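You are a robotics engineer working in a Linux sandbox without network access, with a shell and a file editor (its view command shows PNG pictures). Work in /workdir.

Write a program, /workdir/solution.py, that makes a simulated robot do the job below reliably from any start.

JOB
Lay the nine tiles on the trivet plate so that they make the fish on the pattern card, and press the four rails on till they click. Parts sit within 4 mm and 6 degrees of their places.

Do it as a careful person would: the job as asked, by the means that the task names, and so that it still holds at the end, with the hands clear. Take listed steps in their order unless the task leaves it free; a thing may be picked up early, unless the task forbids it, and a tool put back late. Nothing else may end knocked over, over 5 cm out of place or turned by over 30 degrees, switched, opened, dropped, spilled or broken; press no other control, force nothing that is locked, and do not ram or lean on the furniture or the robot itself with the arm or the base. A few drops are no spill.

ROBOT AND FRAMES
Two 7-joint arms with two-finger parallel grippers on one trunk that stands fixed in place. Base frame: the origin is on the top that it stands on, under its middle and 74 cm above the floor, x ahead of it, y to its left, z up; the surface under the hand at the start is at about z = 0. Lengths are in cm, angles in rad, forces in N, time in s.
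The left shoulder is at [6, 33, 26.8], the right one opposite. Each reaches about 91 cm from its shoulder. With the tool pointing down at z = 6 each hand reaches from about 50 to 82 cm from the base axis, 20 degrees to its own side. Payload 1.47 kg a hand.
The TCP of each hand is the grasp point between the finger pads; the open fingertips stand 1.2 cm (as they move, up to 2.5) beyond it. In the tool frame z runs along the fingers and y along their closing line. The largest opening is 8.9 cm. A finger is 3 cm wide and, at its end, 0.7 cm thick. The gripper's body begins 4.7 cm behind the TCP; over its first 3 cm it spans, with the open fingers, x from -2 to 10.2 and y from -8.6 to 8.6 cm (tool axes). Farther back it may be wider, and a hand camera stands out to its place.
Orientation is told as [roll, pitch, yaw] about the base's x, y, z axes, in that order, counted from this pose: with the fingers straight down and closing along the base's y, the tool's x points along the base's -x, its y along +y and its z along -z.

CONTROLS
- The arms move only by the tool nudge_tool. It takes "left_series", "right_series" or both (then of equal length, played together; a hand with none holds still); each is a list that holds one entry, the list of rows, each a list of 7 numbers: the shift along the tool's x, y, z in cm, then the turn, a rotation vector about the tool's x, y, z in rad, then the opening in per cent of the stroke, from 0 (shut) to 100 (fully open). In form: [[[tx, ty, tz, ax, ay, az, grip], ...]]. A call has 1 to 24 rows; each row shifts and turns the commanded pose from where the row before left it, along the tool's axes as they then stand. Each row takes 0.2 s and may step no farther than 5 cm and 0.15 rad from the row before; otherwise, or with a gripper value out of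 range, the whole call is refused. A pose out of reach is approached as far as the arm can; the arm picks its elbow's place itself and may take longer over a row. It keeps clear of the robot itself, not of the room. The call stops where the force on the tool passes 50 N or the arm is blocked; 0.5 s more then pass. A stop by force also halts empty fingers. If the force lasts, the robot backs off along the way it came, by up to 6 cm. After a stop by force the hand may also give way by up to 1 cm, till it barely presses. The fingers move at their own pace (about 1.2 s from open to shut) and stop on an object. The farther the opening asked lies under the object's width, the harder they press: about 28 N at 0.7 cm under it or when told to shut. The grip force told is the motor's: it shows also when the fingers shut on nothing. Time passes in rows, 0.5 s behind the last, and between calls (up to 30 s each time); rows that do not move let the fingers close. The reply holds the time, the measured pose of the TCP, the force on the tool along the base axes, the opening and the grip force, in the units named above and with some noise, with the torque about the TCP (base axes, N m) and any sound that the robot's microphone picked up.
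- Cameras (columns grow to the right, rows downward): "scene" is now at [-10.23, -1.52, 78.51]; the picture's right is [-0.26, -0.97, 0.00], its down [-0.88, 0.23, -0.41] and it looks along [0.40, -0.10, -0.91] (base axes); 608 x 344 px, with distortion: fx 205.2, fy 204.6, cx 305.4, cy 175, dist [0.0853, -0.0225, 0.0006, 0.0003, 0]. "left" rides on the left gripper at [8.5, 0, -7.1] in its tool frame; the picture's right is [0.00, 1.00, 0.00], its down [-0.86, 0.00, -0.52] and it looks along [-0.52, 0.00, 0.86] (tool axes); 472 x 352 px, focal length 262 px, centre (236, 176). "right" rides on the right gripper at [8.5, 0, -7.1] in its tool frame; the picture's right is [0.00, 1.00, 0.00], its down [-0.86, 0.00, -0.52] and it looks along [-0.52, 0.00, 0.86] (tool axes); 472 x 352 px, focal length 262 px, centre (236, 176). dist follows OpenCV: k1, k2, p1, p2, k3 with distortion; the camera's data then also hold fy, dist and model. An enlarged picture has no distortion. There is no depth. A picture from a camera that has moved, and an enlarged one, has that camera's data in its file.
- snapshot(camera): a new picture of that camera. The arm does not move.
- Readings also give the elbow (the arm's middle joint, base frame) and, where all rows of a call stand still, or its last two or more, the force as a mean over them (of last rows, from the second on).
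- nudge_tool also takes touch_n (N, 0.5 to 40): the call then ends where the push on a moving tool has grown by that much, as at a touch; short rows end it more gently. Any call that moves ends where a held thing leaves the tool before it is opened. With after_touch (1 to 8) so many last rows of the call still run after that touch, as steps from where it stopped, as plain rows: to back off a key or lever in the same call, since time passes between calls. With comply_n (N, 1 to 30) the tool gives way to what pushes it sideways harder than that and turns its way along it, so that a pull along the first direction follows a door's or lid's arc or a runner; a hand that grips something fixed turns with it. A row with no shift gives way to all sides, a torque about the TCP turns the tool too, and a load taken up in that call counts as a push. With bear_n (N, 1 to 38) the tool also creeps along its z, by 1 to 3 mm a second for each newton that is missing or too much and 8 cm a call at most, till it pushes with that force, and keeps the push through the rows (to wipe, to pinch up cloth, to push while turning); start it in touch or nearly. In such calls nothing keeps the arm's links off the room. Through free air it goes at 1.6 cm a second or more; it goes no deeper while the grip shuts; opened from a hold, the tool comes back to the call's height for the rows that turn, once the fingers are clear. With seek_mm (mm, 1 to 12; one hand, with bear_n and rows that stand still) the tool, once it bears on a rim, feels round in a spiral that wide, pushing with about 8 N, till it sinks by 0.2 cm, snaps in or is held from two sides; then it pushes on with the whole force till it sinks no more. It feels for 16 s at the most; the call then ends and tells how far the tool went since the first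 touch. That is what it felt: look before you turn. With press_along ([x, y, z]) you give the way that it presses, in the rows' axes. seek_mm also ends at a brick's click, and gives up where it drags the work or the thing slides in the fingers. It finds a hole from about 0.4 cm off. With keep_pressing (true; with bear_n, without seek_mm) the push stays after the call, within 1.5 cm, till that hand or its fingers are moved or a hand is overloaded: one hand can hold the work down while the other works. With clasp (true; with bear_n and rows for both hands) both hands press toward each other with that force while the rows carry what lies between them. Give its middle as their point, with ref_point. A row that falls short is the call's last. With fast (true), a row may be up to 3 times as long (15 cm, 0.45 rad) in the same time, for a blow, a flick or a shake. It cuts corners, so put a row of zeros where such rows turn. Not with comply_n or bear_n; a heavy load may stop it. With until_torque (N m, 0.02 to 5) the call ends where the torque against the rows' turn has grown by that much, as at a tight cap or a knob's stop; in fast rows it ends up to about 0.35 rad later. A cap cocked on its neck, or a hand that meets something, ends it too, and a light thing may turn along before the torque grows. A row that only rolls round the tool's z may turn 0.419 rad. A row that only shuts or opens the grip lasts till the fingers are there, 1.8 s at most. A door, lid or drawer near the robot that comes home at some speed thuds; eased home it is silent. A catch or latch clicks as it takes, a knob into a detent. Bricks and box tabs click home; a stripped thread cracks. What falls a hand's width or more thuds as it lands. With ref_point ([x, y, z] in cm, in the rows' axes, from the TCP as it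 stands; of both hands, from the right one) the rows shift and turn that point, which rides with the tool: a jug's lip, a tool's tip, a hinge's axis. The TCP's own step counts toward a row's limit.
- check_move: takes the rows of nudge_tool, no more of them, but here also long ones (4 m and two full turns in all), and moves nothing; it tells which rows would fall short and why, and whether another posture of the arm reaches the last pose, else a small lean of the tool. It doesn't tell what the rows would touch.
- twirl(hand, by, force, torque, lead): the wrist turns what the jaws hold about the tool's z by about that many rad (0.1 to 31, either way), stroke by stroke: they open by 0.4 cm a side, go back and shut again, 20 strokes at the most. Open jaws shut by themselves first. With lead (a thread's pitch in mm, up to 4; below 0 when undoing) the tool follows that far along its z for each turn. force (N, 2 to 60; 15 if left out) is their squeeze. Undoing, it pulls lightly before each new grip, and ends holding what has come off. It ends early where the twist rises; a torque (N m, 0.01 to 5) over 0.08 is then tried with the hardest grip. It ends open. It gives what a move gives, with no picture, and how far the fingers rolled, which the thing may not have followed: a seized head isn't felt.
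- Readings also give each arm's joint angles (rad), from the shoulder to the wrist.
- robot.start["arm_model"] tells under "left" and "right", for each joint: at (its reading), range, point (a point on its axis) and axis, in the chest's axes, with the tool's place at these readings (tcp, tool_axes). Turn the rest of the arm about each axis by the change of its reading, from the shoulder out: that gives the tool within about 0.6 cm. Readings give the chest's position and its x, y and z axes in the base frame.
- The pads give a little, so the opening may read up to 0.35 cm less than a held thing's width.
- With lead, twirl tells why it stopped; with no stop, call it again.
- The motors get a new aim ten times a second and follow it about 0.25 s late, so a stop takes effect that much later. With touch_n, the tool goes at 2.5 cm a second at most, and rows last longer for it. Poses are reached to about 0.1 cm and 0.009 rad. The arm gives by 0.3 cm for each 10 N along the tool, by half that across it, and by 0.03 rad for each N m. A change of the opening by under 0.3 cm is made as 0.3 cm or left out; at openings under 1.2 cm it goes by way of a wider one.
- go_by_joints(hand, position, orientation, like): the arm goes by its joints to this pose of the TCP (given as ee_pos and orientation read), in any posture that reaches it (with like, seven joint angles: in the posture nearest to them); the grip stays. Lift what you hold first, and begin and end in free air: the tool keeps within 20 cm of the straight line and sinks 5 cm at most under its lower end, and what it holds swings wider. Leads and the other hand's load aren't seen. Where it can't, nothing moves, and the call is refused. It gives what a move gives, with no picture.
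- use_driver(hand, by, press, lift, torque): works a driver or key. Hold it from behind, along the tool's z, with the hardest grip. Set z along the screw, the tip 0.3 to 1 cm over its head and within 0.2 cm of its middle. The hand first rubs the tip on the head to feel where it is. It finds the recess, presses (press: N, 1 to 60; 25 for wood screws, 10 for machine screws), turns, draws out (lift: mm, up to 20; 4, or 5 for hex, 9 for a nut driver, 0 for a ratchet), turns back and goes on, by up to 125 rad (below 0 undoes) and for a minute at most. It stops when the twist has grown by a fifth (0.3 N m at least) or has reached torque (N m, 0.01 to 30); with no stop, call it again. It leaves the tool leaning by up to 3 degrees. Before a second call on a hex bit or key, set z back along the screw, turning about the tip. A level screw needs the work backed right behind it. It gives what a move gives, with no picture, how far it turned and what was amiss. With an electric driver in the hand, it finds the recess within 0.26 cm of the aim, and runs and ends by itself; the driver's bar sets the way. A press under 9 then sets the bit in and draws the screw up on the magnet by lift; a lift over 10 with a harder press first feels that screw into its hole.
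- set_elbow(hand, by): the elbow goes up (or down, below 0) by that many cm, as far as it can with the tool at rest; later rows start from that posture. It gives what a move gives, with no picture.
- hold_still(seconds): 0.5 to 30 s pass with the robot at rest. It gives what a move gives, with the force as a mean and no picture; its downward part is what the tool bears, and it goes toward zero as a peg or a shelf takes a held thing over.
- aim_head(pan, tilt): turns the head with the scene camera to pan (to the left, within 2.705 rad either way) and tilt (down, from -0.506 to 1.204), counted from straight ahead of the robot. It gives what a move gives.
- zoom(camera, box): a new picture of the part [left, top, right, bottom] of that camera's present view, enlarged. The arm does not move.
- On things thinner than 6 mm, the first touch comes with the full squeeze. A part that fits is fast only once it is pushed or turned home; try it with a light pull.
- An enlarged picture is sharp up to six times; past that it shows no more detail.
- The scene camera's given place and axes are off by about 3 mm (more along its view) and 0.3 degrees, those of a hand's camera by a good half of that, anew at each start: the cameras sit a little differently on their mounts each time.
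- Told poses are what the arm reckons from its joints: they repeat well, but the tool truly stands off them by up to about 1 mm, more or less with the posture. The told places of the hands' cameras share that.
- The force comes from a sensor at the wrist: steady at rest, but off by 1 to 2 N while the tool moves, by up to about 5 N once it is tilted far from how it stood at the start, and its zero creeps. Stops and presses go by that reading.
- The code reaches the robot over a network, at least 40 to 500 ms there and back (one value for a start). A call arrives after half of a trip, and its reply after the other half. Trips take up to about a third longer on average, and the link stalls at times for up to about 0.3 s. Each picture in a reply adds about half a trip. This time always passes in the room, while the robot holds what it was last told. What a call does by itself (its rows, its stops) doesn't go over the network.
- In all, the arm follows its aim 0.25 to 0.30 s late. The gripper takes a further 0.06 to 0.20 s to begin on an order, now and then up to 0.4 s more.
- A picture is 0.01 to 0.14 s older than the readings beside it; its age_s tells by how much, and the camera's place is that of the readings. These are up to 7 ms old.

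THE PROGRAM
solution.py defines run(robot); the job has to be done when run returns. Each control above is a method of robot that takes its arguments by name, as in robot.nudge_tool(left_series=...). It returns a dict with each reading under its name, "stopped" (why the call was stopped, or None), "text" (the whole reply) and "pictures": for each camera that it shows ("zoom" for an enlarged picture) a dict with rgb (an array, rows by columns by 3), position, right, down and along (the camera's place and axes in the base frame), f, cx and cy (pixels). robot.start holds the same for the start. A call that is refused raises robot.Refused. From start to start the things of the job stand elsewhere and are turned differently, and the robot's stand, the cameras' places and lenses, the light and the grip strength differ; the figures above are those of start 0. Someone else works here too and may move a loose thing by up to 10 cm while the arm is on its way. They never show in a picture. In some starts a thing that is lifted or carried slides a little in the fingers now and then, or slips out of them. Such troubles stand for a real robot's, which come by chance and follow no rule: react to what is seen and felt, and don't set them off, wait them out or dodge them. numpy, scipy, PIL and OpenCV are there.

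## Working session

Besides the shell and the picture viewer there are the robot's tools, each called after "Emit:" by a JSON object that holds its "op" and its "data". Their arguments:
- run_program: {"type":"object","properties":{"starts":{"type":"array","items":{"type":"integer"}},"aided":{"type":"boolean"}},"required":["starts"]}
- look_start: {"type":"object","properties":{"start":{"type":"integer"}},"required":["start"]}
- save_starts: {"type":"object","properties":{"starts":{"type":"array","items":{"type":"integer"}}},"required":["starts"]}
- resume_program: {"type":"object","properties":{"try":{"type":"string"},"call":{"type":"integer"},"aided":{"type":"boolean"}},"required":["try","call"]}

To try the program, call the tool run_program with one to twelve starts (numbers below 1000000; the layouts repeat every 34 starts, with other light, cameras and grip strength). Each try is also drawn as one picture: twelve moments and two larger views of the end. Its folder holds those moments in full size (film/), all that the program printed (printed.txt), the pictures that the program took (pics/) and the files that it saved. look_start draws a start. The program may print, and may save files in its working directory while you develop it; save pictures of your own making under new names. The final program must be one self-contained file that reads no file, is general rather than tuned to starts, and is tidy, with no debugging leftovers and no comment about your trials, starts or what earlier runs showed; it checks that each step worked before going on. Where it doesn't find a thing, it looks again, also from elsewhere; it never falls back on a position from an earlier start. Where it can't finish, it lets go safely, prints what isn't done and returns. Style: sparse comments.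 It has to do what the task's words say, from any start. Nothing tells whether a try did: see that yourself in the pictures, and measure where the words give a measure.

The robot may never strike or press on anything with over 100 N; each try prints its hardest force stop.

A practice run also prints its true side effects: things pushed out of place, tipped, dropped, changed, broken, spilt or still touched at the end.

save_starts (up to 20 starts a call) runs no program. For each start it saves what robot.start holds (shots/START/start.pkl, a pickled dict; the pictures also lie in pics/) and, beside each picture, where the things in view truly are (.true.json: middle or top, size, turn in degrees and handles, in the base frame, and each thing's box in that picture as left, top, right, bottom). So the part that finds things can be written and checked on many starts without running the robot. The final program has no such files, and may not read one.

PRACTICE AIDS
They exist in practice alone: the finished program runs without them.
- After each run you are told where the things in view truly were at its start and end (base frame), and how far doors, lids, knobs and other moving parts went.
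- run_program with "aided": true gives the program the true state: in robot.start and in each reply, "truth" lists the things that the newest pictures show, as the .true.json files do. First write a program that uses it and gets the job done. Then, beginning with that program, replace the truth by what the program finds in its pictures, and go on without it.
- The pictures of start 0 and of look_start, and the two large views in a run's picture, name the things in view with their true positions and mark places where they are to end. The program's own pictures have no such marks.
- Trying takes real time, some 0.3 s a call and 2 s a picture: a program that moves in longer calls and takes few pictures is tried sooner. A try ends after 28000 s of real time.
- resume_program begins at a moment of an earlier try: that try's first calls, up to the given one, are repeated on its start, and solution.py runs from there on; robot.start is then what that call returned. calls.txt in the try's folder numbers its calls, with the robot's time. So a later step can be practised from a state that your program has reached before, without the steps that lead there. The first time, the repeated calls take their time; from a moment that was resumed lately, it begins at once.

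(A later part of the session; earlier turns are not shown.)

Emit:
{"op": "run_program", "data": {"starts": [13,1,5,2]}}

```text
start 13: the program ran to its end; ended at 322 s after 166 calls; force stops 0; side effects: none; picture: runs/017_start13/film.png
truly, at the start (base frame, cm): trivet plate middle [39.8, -15.9, 1.0], turned -93.0 degrees; sgraffito tile middle [13.9, -19.7, 0.6], turned -136.0 degrees; sgraffito tile middle [36.8, 29.8, 0.6], turned 133.0 degrees; sgraffito tile middle [16.8, 16.0, 0.6], turned 105.0 degrees; sgraffito tile middle [34.1, -41.8, 0.6], turned 104.0 degrees; sgraffito tile middle [16.6, -11.3, 0.6], turned -66.0 degrees; sgraffito tile middle [27.0, -34.4, 0.6], turned -93.0 degrees; sgraffito tile middle [54.2, -45.3, 0.6], turned -7.0 degrees; sgraffito tile middle [33.1, 17.4, 0.6], turned 162.0 degrees; sgraffito tile middle [18.3, 6.0, 0.6], turned -149.0 degrees; long rail middle [40.5, 7.3, 0.6], turned -90.0 degrees; short rail middle [47.2, 17.5, 0.6], turned 161.0 degrees; long rail middle [42.4, -39.6, 0.6], turned -88.0 degrees; short rail middle [48.3, -37.6, 0.6], turned 3.0 degrees; pattern card middle [65.9, -14.9, 13.3], turned -91.0 degrees
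truly, at the end (base frame, cm): trivet plate middle [39.8, -15.9, 1.0], turned -93.0 degrees; sgraffito tile middle [13.9, -19.7, 0.6], turned -136.0 degrees; sgraffito tile middle [36.2, 30.3, 0.6], turned 134.0 degrees; sgraffito tile middle [16.8, 16.0, 0.6], turned 105.0 degrees; sgraffito tile middle [34.1, -41.8, 0.6], turned 104.0 degrees; sgraffito tile middle [38.0, -15.7, 1.5], turned -93.0 degrees; sgraffito tile middle [27.0, -34.4, 0.6], turned -93.0 degrees; sgraffito tile middle [54.2, -45.3, 0.6], turned -7.0 degrees; sgraffito tile middle [33.1, 17.4, 0.6], turned 162.0 degrees; sgraffito tile middle [18.3, 6.0, 0.6], turned -149.0 degrees; long rail middle [40.5, 7.3, 0.6], turned -90.0 degrees; short rail middle [47.2, 17.5, 0.6], turned 161.0 degrees; long rail middle [42.4, -39.6, 0.6], turned -88.0 degrees; short rail middle [48.3, -37.6, 0.6], turned 3.0 degrees
Not done: tile 1 is not laid; tile 2 is not laid; tile 3 is not laid; tile 4 is not laid; tile 6 is not laid; tile 7 is not laid; tile 8 is not laid; tile 9 is not laid; 4 of the rails are not pressed on.

start 1: the program ran to its end; ended at 14 s after 7 calls; force stops 0; side effects: none; picture: runs/017_start1/film.png
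truly, at the start (base frame, cm): trivet plate middle [42.3, 13.6, 1.0], turned -133.0 degrees; sgraffito tile middle [20.2, 24.9, 0.6], turned 56.0 degrees; sgraffito tile middle [55.8, 28.2, 0.6], turned -160.0 degrees; sgraffito tile middle [62.2, 54.4, 0.6], turned 97.0 degrees; sgraffito tile middle [13.6, -0.8, 0.6], turned -6.0 degrees; sgraffito tile middle [47.1, 36.4, 0.6], turned 147.0 degrees; sgraffito tile middle [9.8, 21.8, 0.6], turned 1.0 degrees; sgraffito tile middle [32.4, -17.2, 0.6], turned -172.0 degrees; sgraffito tile middle [37.2, 40.6, 0.6], turned 39.0 degrees; sgraffito tile middle [46.7, 49.0, 0.6], turned -40.0 degrees; long rail middle [68.2, 49.9, 0.6], turned -132.0 degrees; short rail middle [72.1, 37.9, 0.6], turned 4.0 degrees; long rail middle [24.9, -5.3, 0.6], turned 53.0 degrees; short rail middle [33.6, -5.4, 0.6], turned -39.0 degrees; pattern card middle [60.4, -2.3, 13.3], turned -137.0 degrees
truly, at the end (base frame, cm): trivet plate middle [42.3, 13.6, 1.0], turned -133.0 degrees; sgraffito tile middle [20.2, 24.9, 0.6], turned 56.0 degrees; sgraffito tile middle [55.8, 28.2, 0.6], turned -160.0 degrees; sgraffito tile middle [62.2, 54.4, 0.6], turned 97.0 degrees; sgraffito tile middle [13.6, -0.8, 0.6], turned -6.0 degrees; sgraffito tile middle [47.1, 36.4, 0.6], turned 147.0 degrees; sgraffito tile middle [9.8, 21.8, 0.6], turned 1.0 degrees; sgraffito tile middle [32.4, -17.2, 0.6], turned -172.0 degrees; sgraffito tile middle [37.2, 40.6, 0.6], turned 39.0 degrees; sgraffito tile middle [46.7, 49.0, 0.6], turned -40.0 degrees; long rail middle [68.2, 49.9, 0.6], turned -132.0 degrees; short rail middle [72.1, 37.9, 0.6], turned 4.0 degrees; long rail middle [24.9, -5.3, 0.6], turned 53.0 degrees; short rail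 middle [33.6, -5.4, 0.6], turned -39.0 degrees
Stopped: go_by_joints refused: it found no way there; nothing moved.
Not done: tile 1 is not laid; tile 2 is not laid; tile 3 is not laid; tile 4 is not laid; tile 5 is not laid; tile 6 is not laid; tile 7 is not laid; tile 8 is not laid; tile 9 is not laid; 4 of the rails are not pressed on.

start 5: the program crashed; ended at 934 s after 508 calls; force stops 0; side effects: none; picture: runs/017_start5/film.png
truly, at the start (base frame, cm): trivet plate middle [38.9, -19.3, 1.0], turned 172.0 degrees; sgraffito tile middle [28.1, -52.4, 0.6], turned 131.0 degrees; sgraffito tile middle [24.4, -0.5, 0.6], turned -77.0 degrees; sgraffito tile middle [18.6, 8.2, 0.6], turned 117.0 degrees; sgraffito tile middle [16.3, -23.8, 0.6], turned 90.0 degrees; sgraffito tile middle [29.7, 18.6, 0.6], turned -178.0 degrees; sgraffito tile middle [29.7, -37.6, 0.6], turned -179.0 degrees; sgraffito tile middle [21.0, -15.1, 0.6], turned 111.0 degrees; sgraffito tile middle [33.4, 5.6, 0.6], turned -172.0 degrees; long rail middle [40.4, 8.1, 0.6], turned -89.0 degrees; short rail middle [46.0, 9.5, 0.6], turned -3.0 degrees; long rail middle [42.0, -45.9, 0.6], turned -84.0 degrees; short rail middle [47.7, -42.3, 0.6], turned -5.0 degrees; pattern card middle [63.9, -19.1, 13.3], turned -92.0 degrees
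truly, at the end (base frame, cm): trivet plate middle [39.0, -19.3, 1.0], turned 172.0 degrees; sgraffito tile middle [43.5, -23.2, 1.5], turned 172.0 degrees; sgraffito tile middle [38.6, -22.5, 1.5], turned 172.0 degrees; sgraffito tile middle [33.5, -21.8, 1.5], turned 171.0 degrees; sgraffito tile middle [44.2, -18.2, 1.5], turned 172.0 degrees; sgraffito tile middle [39.3, -17.5, 1.5], turned 172.0 degrees; sgraffito tile middle [34.3, -16.9, 1.5], turned 171.0 degrees; sgraffito tile middle [45.0, -13.3, 1.5], turned 172.0 degrees; sgraffito tile middle [40.0, -12.6, 1.5], turned 172.0 degrees; sgraffito tile middle [34.9, -11.9, 1.5], turned 171.0 degrees; long rail middle [40.5, -8.8, 1.5], turned -8.0 degrees; short rail middle [30.6, -16.2, 1.5], turned -9.0 degrees; long rail middle [37.9, -26.1, 1.5], turned -8.0 degrees; short rail middle [47.9, -18.8, 1.5], turned -8.0 degrees
Traceback (most recent call last):
  File "solution.py", line 1851, in run
    Job(robot).run()
    ~~~~~~~~~~~~~~^^
  File "solution.py", line 1846, in run
    left = self.undone()
  File "solution.py", line 1835, in undone
    return left + [f"{4 - rails} of the rails are not pressed on"] * (rails < 4)
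                  ~~~~~~~~~~~~~~~~~~~~~~~~~~~~~~~~~~~~~~~~~~~~~~~~~^~~~~~~~~~~~~
TypeError: can't multiply sequence by non-int of type 'numpy.bool'

start 2: the program ran to its end; ended at 298 s after 142 calls; force stops 0; side effects: none; picture: runs/017_start2/film.png
truly, at the start (base frame, cm): trivet plate middle [34.3, -20.4, 1.0], turned 91.0 degrees; sgraffito tile middle [32.8, -39.2, 0.6], turned -143.0 degrees; sgraffito tile middle [36.0, -3.1, 0.6], turned 29.0 degrees; sgraffito tile middle [25.6, -2.4, 0.6], turned 90.0 degrees; sgraffito tile middle [47.3, -37.6, 0.6], turned -109.0 degrees; sgraffito tile middle [47.6, 1.6, 0.6], turned -90.0 degrees; sgraffito tile middle [39.0, -47.1, 0.6], turned -87.0 degrees; sgraffito tile middle [14.7, -15.3, 0.6], turned 91.0 degrees; sgraffito tile middle [27.7, 10.7, 0.6], turned -84.0 degrees; sgraffito tile middle [17.7, 5.6, 0.6], turned -165.0 degrees; long rail middle [41.2, 21.8, 0.6], turned 52.0 degrees; short rail middle [49.8, -12.1, 0.6], turned 1.0 degrees; long rail middle [21.5, -45.1, 0.6], turned 90.0 degrees; short rail middle [57.2, -50.5, 0.6], turned -125.0 degrees; pattern card middle [64.4, -19.3, 13.3], turned -93.0 degrees
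truly, at the end (base frame, cm): trivet plate middle [34.3, -20.4, 1.0], turned 91.0 degrees; sgraffito tile middle [32.8, -39.2, 0.6], turned -143.0 degrees; sgraffito tile middle [36.0, -3.1, 0.6], turned 29.0 degrees; sgraffito tile middle [25.6, -2.4, 0.6], turned 90.0 degrees; sgraffito tile middle [47.3, -37.6, 0.6], turned -109.0 degrees; sgraffito tile middle [48.1, 1.2, 0.6], turned -90.0 degrees; sgraffito tile middle [39.0, -47.1, 0.6], turned -87.0 degrees; sgraffito tile middle [14.7, -15.3, 0.6], turned 91.0 degrees; sgraffito tile middle [27.7, 10.7, 0.6], turned -84.0 degrees; sgraffito tile middle [17.7, 5.6, 0.6], turned -165.0 degrees; long rail middle [41.2, 21.8, 0.6], turned 52.0 degrees; short rail middle [49.8, -12.1, 0.6], turned 1.0 degrees; long rail middle [21.5, -45.1, 0.6], turned 90.0 degrees; short rail middle [57.2, -50.5, 0.6], turned -125.0 degrees
Not done: tile 1 is not laid; tile 2 is not laid; tile 3 is not laid; tile 4 is not laid; tile 5 is not laid; tile 6 is not laid; tile 7 is not laid; tile 8 is not laid; tile 9 is not laid; 4 of the rails are not pressed on.
```

```bash
cd /workdir; grep -v "DEV plate\|DEV refind" runs/017_start13/dev.log | cut -c1-260
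```

```text
DEV head survey 13 True
DEV plan tile 5 [ 16.7 -11.3   1.2] ('left', 0.3, 4.9, 0) t 16.6
DEV mount left 4 [-0.2175  0.1528  0.3392 -0.0018 -0.0054 -0.0007] [ 37.885 -15.697  -1.618]
DEV gripped 4.99 27.6 [0.05 0.02 0.02] depth 0.88
DEV held 0.89 [ 0.04 -0.05  0.  ] [ 0.1 -0.1 -0. ] [0.6 0.3]
DEV lowered 0.05
DEV chart 4:[-0.4 -0.6 -0.1]
DEV plan tile 2 [37.1 29.6  1.2] ('left', 0.9, 6.4, 0) t 60.3
DEV gripped 4.99 27.3 [-0.04  0.02 -0.05] depth 0.95
DEV SETBACK the plate is not where it was seen 79.7
DEV head survey 13 True
DEV plan tile 2 [36.8 29.9  1.2] ('left', 0.9, 6.5, 0) t 98.5
DEV gripped 4.99 27.0 [-0.    0.02 -0.01] depth 0.91
DEV SETBACK the plate is not where it was seen 117.2
DEV head survey 13 True
DEV plan tile 2 [36.5 29.9  1.2] ('left', 0.9, 6.4, 0) t 135.8
DEV gripped 4.99 27.2 [ 0.02 -0.   -0.05] depth 0.95
DEV SETBACK the plate is not where it was seen 154.5
DEV head survey 13 True
DEV plan tile 2 [36.3 30.   1.2] ('left', 0.9, 6.5, 0) t 173.1
DEV gripped 4.99 27.4 [-0.03 -0.02  0.05] depth 0.85
DEV SETBACK the plate is not where it was seen 191.5
DEV head survey 13 True
DEV plan tile 2 [36.2 30.   1.2] ('left', 0.9, 6.4, 0) t 210.4
DEV gripped 4.99 27.5 [-0.11 -0.06 -0.02] depth 0.92
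DEV SETBACK the plate is not where it was seen 229.0
DEV head survey 13 True
DEV plan tile 2 [36.2 30.1  1.2] ('left', 0.9, 6.5, 0) t 246.0
DEV gripped 4.99 27.1 [ 0.04 -0.05 -0.  ] depth 0.9
DEV SETBACK the plate is not where it was seen 264.5
DEV head survey 13 True
DEV plan tile 2 [36.1 30.2  1.2] ('left', 0.9, 6.5, 0) t 283.7
DEV gripped 4.99 27.8 [0.07 0.01 0.02] depth 0.88
DEV SETBACK the plate is not where it was seen 302.6
Not done: tile 1 is not laid; tile 2 is not laid; tile 3 is not laid; tile 4 is not laid; tile 6 is not laid; tile 7 is not laid; tile 8 is not laid; tile 9 is not laid; 4 of the rails are not pressed on.
```

```bash
cd /workdir && wc -l src/*.py && cat src/10_motion.py
```

```text
  262 src/10_motion.py
  535 src/20_vision.py
  170 src/30_rig.py
  154 src/40_plan.py
  336 src/50_bench.py
  394 src/60_job.py
 1851 total
"""Lays the nine tiles on the trivet plate after the pattern card and presses the four rails on."""
import itertools
from collections import Counter, namedtuple

import cv2
import numpy as np
from scipy import ndimage
from scipy.optimize import least_squares
from scipy.spatial import ConvexHull
from scipy.spatial.transform import Rotation

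HANDS = ("left", "right")
DOWN = np.diag([-1.0, 1.0, -1.0])
UP = np.array([0.0, 0.0, 1.0])
STROKE = 8.89
CAMERA_AT = np.array([8.5, 0.0, -7.1])
CAMERA_TILT = 0.543

# Balls over the links: which frame, along the link, along the joint's axis, radius.
LINK_BALLS = [(0, -7, 0, 5.2), (0, 0, 1.5, 5.8), (1, 0, 7.5, 5.6), (1, 6, 7.5, 5.4), (1, 13, 7, 5.2), (1, 14, 1, 5.2),
              (1, 19, 0, 5.2), (1, 25, 0, 5.4), (2, 0, -1.5, 5.6), (4, 0, -8.0, 5.2), (3, -31, -7.5, 5.2),
              (3, -26, -4, 5.4), (3, -20, 0, 4.8), (3, -14, 0, 4.6), (5, -8, 3, 5.0), (5, 0, 5.5, 4.8),
              (5, 0, -1, 5.2), (6, 0, 0, 5.0)]
LINK_RADII = np.array([b[3] for b in LINK_BALLS])

CARD_LEAN = np.radians(30)
CARD_FOOT, CARD_HALF, CARD_TOP, CARD_BACK = -9.9, 21.0, 27.0, 10.0
CARD_PICTURE, CARD_SCALE = (-7.5, 14.0), 1.15
BORDER, FACE_SCALE = 7.06, 0.993
PATTERN_SCALE, PATTERN_HALF = 25, 195
SQUARE = np.array([(-1, -1), (1, -1), (1, 1), (-1, 1)], float)
TABLE_LOW, TABLE_HIGH = (-25, -85), (95, 85)

LEVEL, RAISED, ANYHOW = [0, 1, 5], [0, 1, 2, 5], [0, 1, 2, 3, 4, 5]

THICKNESS, TILE_SIDE, PITCH = 1.2, 5.0, 5.1
CELLS = np.array([(x, y) for y in (1, 0, -1) for x in (-1, 0, 1)], float)
PLATE_HALF, PLATE_TOP, PIN_LINE = 9.8, 0.9, 8.75
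LAID_TOP = PLATE_TOP + THICKNESS
RAIL_WIDTH, HOLE_RADIUS = 2.1, 0.35
RAIL_HALF, RAIL_HOLES = (7.65, 9.8), (5.05, 6.05)


def wrap(a):
    return (a + np.pi) % (2 * np.pi) - np.pi


def unit(a):
    return np.array([np.cos(a), np.sin(a)])


def turn2(a):
    return np.array([[np.cos(a), -np.sin(a)], [np.sin(a), np.cos(a)]])


def turn3(a):
    return Rotation.from_rotvec([0, 0, a]).as_matrix()


def compose(a, b):
    """Planar pose b, given in the frame a, in the frame that a is given in."""
    return np.r_[a[:2] + turn2(a[2]) @ np.asarray(b[:2]), wrap(a[2] + b[2])]


def relative(a, b):
    return np.r_[turn2(-a[2]) @ (np.asarray(b[:2]) - a[:2]), wrap(b[2] - a[2])]


def tool_axes(yaw, pitch=0.0):
    """Tool axes for a yaw about the vertical and a pitch about the closing line."""
    yaw, pitch = np.broadcast_arrays(yaw, pitch)
    angles = np.stack([pitch.ravel(), yaw.ravel()], 1)
    return (Rotation.from_euler("yz", angles).as_matrix() @ DOWN).reshape(yaw.shape + (3, 3))


def tip_length(opening):
    """How far the fingertips stand beyond the TCP."""
    return float(np.interp(opening, [0, 0.8, 2.1, 3.6, 5.0, 6.2, 7.6, 8.9],
                           [2.44, 2.48, 2.51, 2.45, 2.27, 2.05, 1.69, 1.19]))


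def box_distance(d):
    return np.linalg.norm(np.maximum(d, 0), axis=-1) + np.minimum(d.max(-1), 0)


def segment_distance(points, a, b):
    ab = b - a
    t = np.clip((points - a) @ ab / max(ab @ ab, 1e-9), 0, 1)
    return np.linalg.norm(points - a - t[..., None] * ab, axis=-1)


def gripper_balls(opening):
    """Balls (x, y, z, radius) in the tool frame that cover the gripper and its camera."""
    knuckle = np.interp(opening, [0, 2.7, 5.5, 8.9], [5.2, 6.5, 7.6, 8.7])
    knuckle_z = np.interp(opening, [0, 2.7, 5.5, 8.9], [-4.0, -4.6, -5.4, -6.9])
    tip = tip_length(opening)
    balls = [(9.4, 0, -8.1, 2.3), (6.2, 0, -10.5, 1.0), (-4.2, 0, -9.0, 1.9), (-4.2, 0, -10.8, 1.9),
             (0, 0, -16.5, 4.1), (0, 0, -19.5, 4.3), (0, 0, -24.0, 4.8), (0, 0, -27.0, 4.8), (0, -4.2, -16.7, 1.5)]
    for s in (-1, 1):
        balls += [(0, s * (knuckle - 0.9), knuckle_z, 1.2), (0, s * (opening / 2 + 1.0), tip - 4.0, 1.7),
                  (0, s * (opening / 2 + 0.5), tip - 1.4, 1.5), (0, s * 2.0, -9.0, 3.3), (0, s * 1.3, -13.0, 3.8)]
        balls += [(x, s * y, -5.9, 1.4) for x in (-1.5, 1.5) for y in (1.3, 3.8)]
    return np.array(balls, float)


class Arm:
    """Kinematics of one arm, for many postures at once."""

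    def __init__(self, start, hand):
        model = start["arm_model"][hand]
        chest, origin = np.array(start["chest axes"]).T, np.array(start["chest position"])
        self.zero = np.array(model["at"])
        self.low, self.high = np.array(model["range"]).T
        self.points = np.array(model["point"]) @ chest.T + origin
        axes = np.array(model["axis"]) @ chest.T
        self.axes = axes / np.linalg.norm(axes, axis=1)[:, None]
        self.cross = np.array([np.cross(np.eye(3), a) for a in self.axes])
        self.tcp = chest @ model["tcp"] + origin
        self.tool = Rotation.from_matrix(chest @ np.array(model["tool_axes"]).T).as_matrix()
        self.base = self.points[0, :2]
        self.sense = np.sign(self.axes[0, 2])

    def forward(self, q):
        q = np.atleast_2d(q)
        d = (q - self.zero)[..., None, None]
        steps = np.eye(3) + np.sin(d) * self.cross + (1 - np.cos(d)) * (self.cross @ self.cross)
        R, t = np.tile(np.eye(3), (len(q), 1, 1)), np.zeros((len(q), 3))
        points, axes = np.empty((2, len(q), 7, 3))
        for i in range(7):
            points[:, i], axes[:, i] = R @ self.points[i] + t, R @ self.axes[i]
            R = R @ steps[:, i]
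            t = points[:, i] - R @ self.points[i]
        return R @ self.tcp + t, R @ self.tool, points, axes

    def inverse(self, q, p, R, rounds):
        """Least joint motion from q toward the poses; also tells which were reached."""
        for k in range(rounds + 1):
            at, axes_now, points, axes = self.forward(q)
            turn = Rotation.from_matrix(R @ axes_now.transpose(0, 2, 1)).as_rotvec()
            error = np.concatenate([(p - at) / 30, turn], 1)
            if k == rounds or np.abs(error).max() < 5e-4:
                return q, np.abs(error).max(1) < 4e-3
            J = np.concatenate([np.cross(axes, at[:, None] - points) / 30, axes], 2)
            JJ = J.transpose(0, 2, 1) @ J + 5e-4 * np.eye(6)
            dq = (J @ np.linalg.solve(JJ, error[..., None]))[..., 0]
            dq *= np.minimum(1, 0.5 / (np.abs(dq).max(1, keepdims=True) + 1e-9))
            q = np.clip(q + dq, self.low + 0.03, self.high - 0.03)

    def postures(self, p, R):
        """Distinct postures that reach a pose."""
        offset = p[:2] - self.base
        azimuth = self.sense * np.arctan2(offset[1], offset[0])
        lean = np.interp(np.linalg.norm(offset), [25, 45, 75], [-0.4, 0.2, 1.0])
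        seeds = [(azimuth, lean, 0, 2.0, 0, 1.0, 0)]
        seeds += [(azimuth + s * u, side, -s * u, 2.0, 0, 1.0, 0) for s in (-1, 1)
                  for u, side in ((0.4, lean), (0.8, lean), (0.5, 0.6), (1.0, 0.5), (1.0, 1.0), (1.5, 0.4), (1.5, 0.9))]
        q = np.array(seeds, float)
        q[:, 0] = np.clip(wrap(q[:, 0]), -3, 3)
        twist = self.forward(q)[1].transpose(0, 2, 1) @ R
        roll = np.arctan2(twist[:, 1, 0] - twist[:, 0, 1], twist[:, 0, 0] + twist[:, 1, 1])
        q[:, 6] = roll * np.sign(self.axes[6] @ self.tool[:, 2])
        other = q[np.abs(q[:, 6]) > 2.0] * [1, 1, 1, 1, 1, 1, -1]
        q, reached = self.inverse(np.vstack([q, other]), p, R, 25)
        found = []
        for one in q[reached]:
            if all(np.abs(one - f).max() > 0.2 for f in found):
                found.append(one)
        return np.array(found).reshape(-1, 7)

    def strain(self, q):
        """Grows toward the joints' ends, with a swung elbow and with a stretched arm."""
        margin = np.minimum(q - self.low, self.high - q)
        return (8 * np.maximum(0.3 - margin, 0).sum(-1) + 0.8 * np.abs(q[..., 4])
                + 0.15 * np.abs(q[..., 2]) + 4 * np.maximum(0.9 - q[..., 3], 0))

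    def balls(self, q):
        """Centres of the balls that cover the links (radii in LINK_BALLS), and the tool's pose."""
        p, R, points, axes = self.forward(q)
        upper = self.sense * axes[:, 2]
        fore = self.sense * axes[:, 4]
        frames = ((points[:, 0], np.broadcast_to(UP, p.shape), axes[:, 1]), (points[:, 0], upper, axes[:, 1]),
                  (points[:, 3], upper, axes[:, 3]), (points[:, 4], fore, axes[:, 3]),
                  (points[:, 3], fore, axes[:, 3]), (points[:, 4], fore, axes[:, 5]),
                  (p - 24.7 * R[:, :, 2], -R[:, :, 2], axes[:, 5]))
        centres = [frames[k][0] + along * frames[k][1] + self.sense * side * frames[k][2]
                   for k, along, side, _ in LINK_BALLS]
        return np.stack(centres, 1), p, R


class Room:
    """What the arms have to keep clear of: the card, the wall behind it, the camera post and each other."""

    def __init__(self, start):
        self.arms = {h: Arm(start, h) for h in HANDS}
        self.joints = {h: np.array(start[h + "_joint angles"]) for h in HANDS}
        self.card = None

    def card_distance(self, points):
        local = (points[..., :2] - self.card[:2]) @ turn2(self.card[2])
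        front = (CARD_FOOT - local[..., 1]) * np.cos(CARD_LEAN) + points[..., 2] * np.sin(CARD_LEAN)
        face = np.maximum(front, points[..., 2] - CARD_TOP)
        card = box_distance(np.stack([face, np.abs(local[..., 0]) - CARD_HALF], -1))
        wall = CARD_BACK - 0.08 * np.abs(local[..., 0]) - local[..., 1]
        return np.minimum(card, wall)

    @staticmethod
    def post_distance(points):
        foot = box_distance(np.stack([np.linalg.norm(points[..., :2], axis=-1) - 5.0, points[..., 2] - 4.2], -1))
        bracket = box_distance(np.abs(points - [-3.1, 0, 8.9]) - [10.8, 2.7, 1.2])
        neck = segment_distance(points, np.array([0, 0, 5.0]), np.array([0, 0, 6.0])) - 3.5
        pole = segment_distance(points, np.array([0, 0, 10.0]), np.array([-16.0, 0, 72])) - 2.2
        head = np.linalg.norm(points - [-14, 0, 78], axis=-1) - 10
        return np.minimum.reduce([foot, bracket, neck, pole, head])

    def fixed_distance(self, points):
        columns = [segment_distance(points, np.r_[arm.base, 0], np.r_[arm.base, 20]) - 6.2 for arm in self.arms.values()]
        return np.minimum.reduce([self.card_distance(points), self.post_distance(points), *columns])

    def body_balls(self, hand, q, opening):
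        links, p, R = self.arms[hand].balls(q)
        balls = gripper_balls(opening)
        tool = p[:, None] + balls[:, :3] @ R.transpose(0, 2, 1)
        return np.concatenate([links, tool], 1), np.r_[LINK_RADII, balls[:, 3]]

    def clearance(self, hand, q, opening, others=None):
        """Free space round the arm in each posture: to the room, and to the robot itself."""
        points, radii = self.body_balls(hand, q, opening)
        links, upper = len(LINK_RADII), 8
        room = (points[:, :links + 1, 2] - radii[:links + 1] - 1).min(1)
        if self.card is not None:
            slack = np.where(np.arange(len(radii)) < links, 1.5, 0)
            room = np.minimum(room, (self.card_distance(points) - radii - slack).min(1))
        body = self.post_distance(points)
        for h, arm in self.arms.items():
            column = segment_distance(points, np.r_[arm.base, 0], np.r_[arm.base, 20]) - 4.8
            if h == hand:
                column[:, :upper] = np.inf
                gaps = np.linalg.norm(points[:, links - 4:, None] - points[:, None, :upper], axis=-1)
                column[:, links - 4:] = np.minimum(column[:, links - 4:], (gaps - LINK_RADII[:upper]).min(-1))
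            else:
                centres, sizes = self.body_balls(h, (others or self.joints)[h], STROKE)
                squares = (points ** 2).sum(-1)[..., None] + (centres[0] ** 2).sum(-1) - 2 * points @ centres[0].T
                column = np.minimum(column, (np.sqrt(np.maximum(squares, 0)) - sizes).min(-1))
            body = np.minimum(body, column)
        return room, (body - radii).min(1)

    def resting_posture(self, hand):
        """Hand held high and out of the way: swung round to the back, or leaning back where the wall stands close."""
        arm = self.arms[hand]
        side = np.sign(arm.base[1])
        swung = [(first, 0, arm.sense * side * azimuth - first, 0.9, 0, np.pi - 0.9, 1.5)
                 for first in np.linspace(-2.8, 2.8, 29) for azimuth in np.arange(1.0, 2.7, 0.2)]
        leaning = [(-arm.sense * side * azimuth, -0.95, 0, 1.55, 0, np.pi - 0.6, 1.5) for azimuth in np.arange(0, 1.5, 0.15)]
        q = np.array([posture for posture in swung if abs(posture[2]) < 2.8] + leaning)
        working = np.array([-arm.sense * side * 0.9, 0, 0, 1.6, 0, np.pi - 1.6, 0])
        way = np.linspace(working, q, 8)[2:]
        points, radii = self.body_balls(hand, way.reshape(-1, 7), STROKE)
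        wall = (self.card_distance(points) - radii).min(1).reshape(len(way), -1)
        bulge = (points[-len(q):, 3, :2] - arm.base) @ unit(-side * 0.9)
        cost = (np.maximum(10 - wall[-1], 0) + 5 * np.maximum(4 - wall.min(0), 0) + np.abs(q[:, 0] + q[:, 2])
                + np.where(q[:, 1] < 0, 6, np.maximum(bulge, -5) + 0.5 * np.abs(q[:, [0, 2]]).sum(1)))
        return q[cost.argmin()]
```

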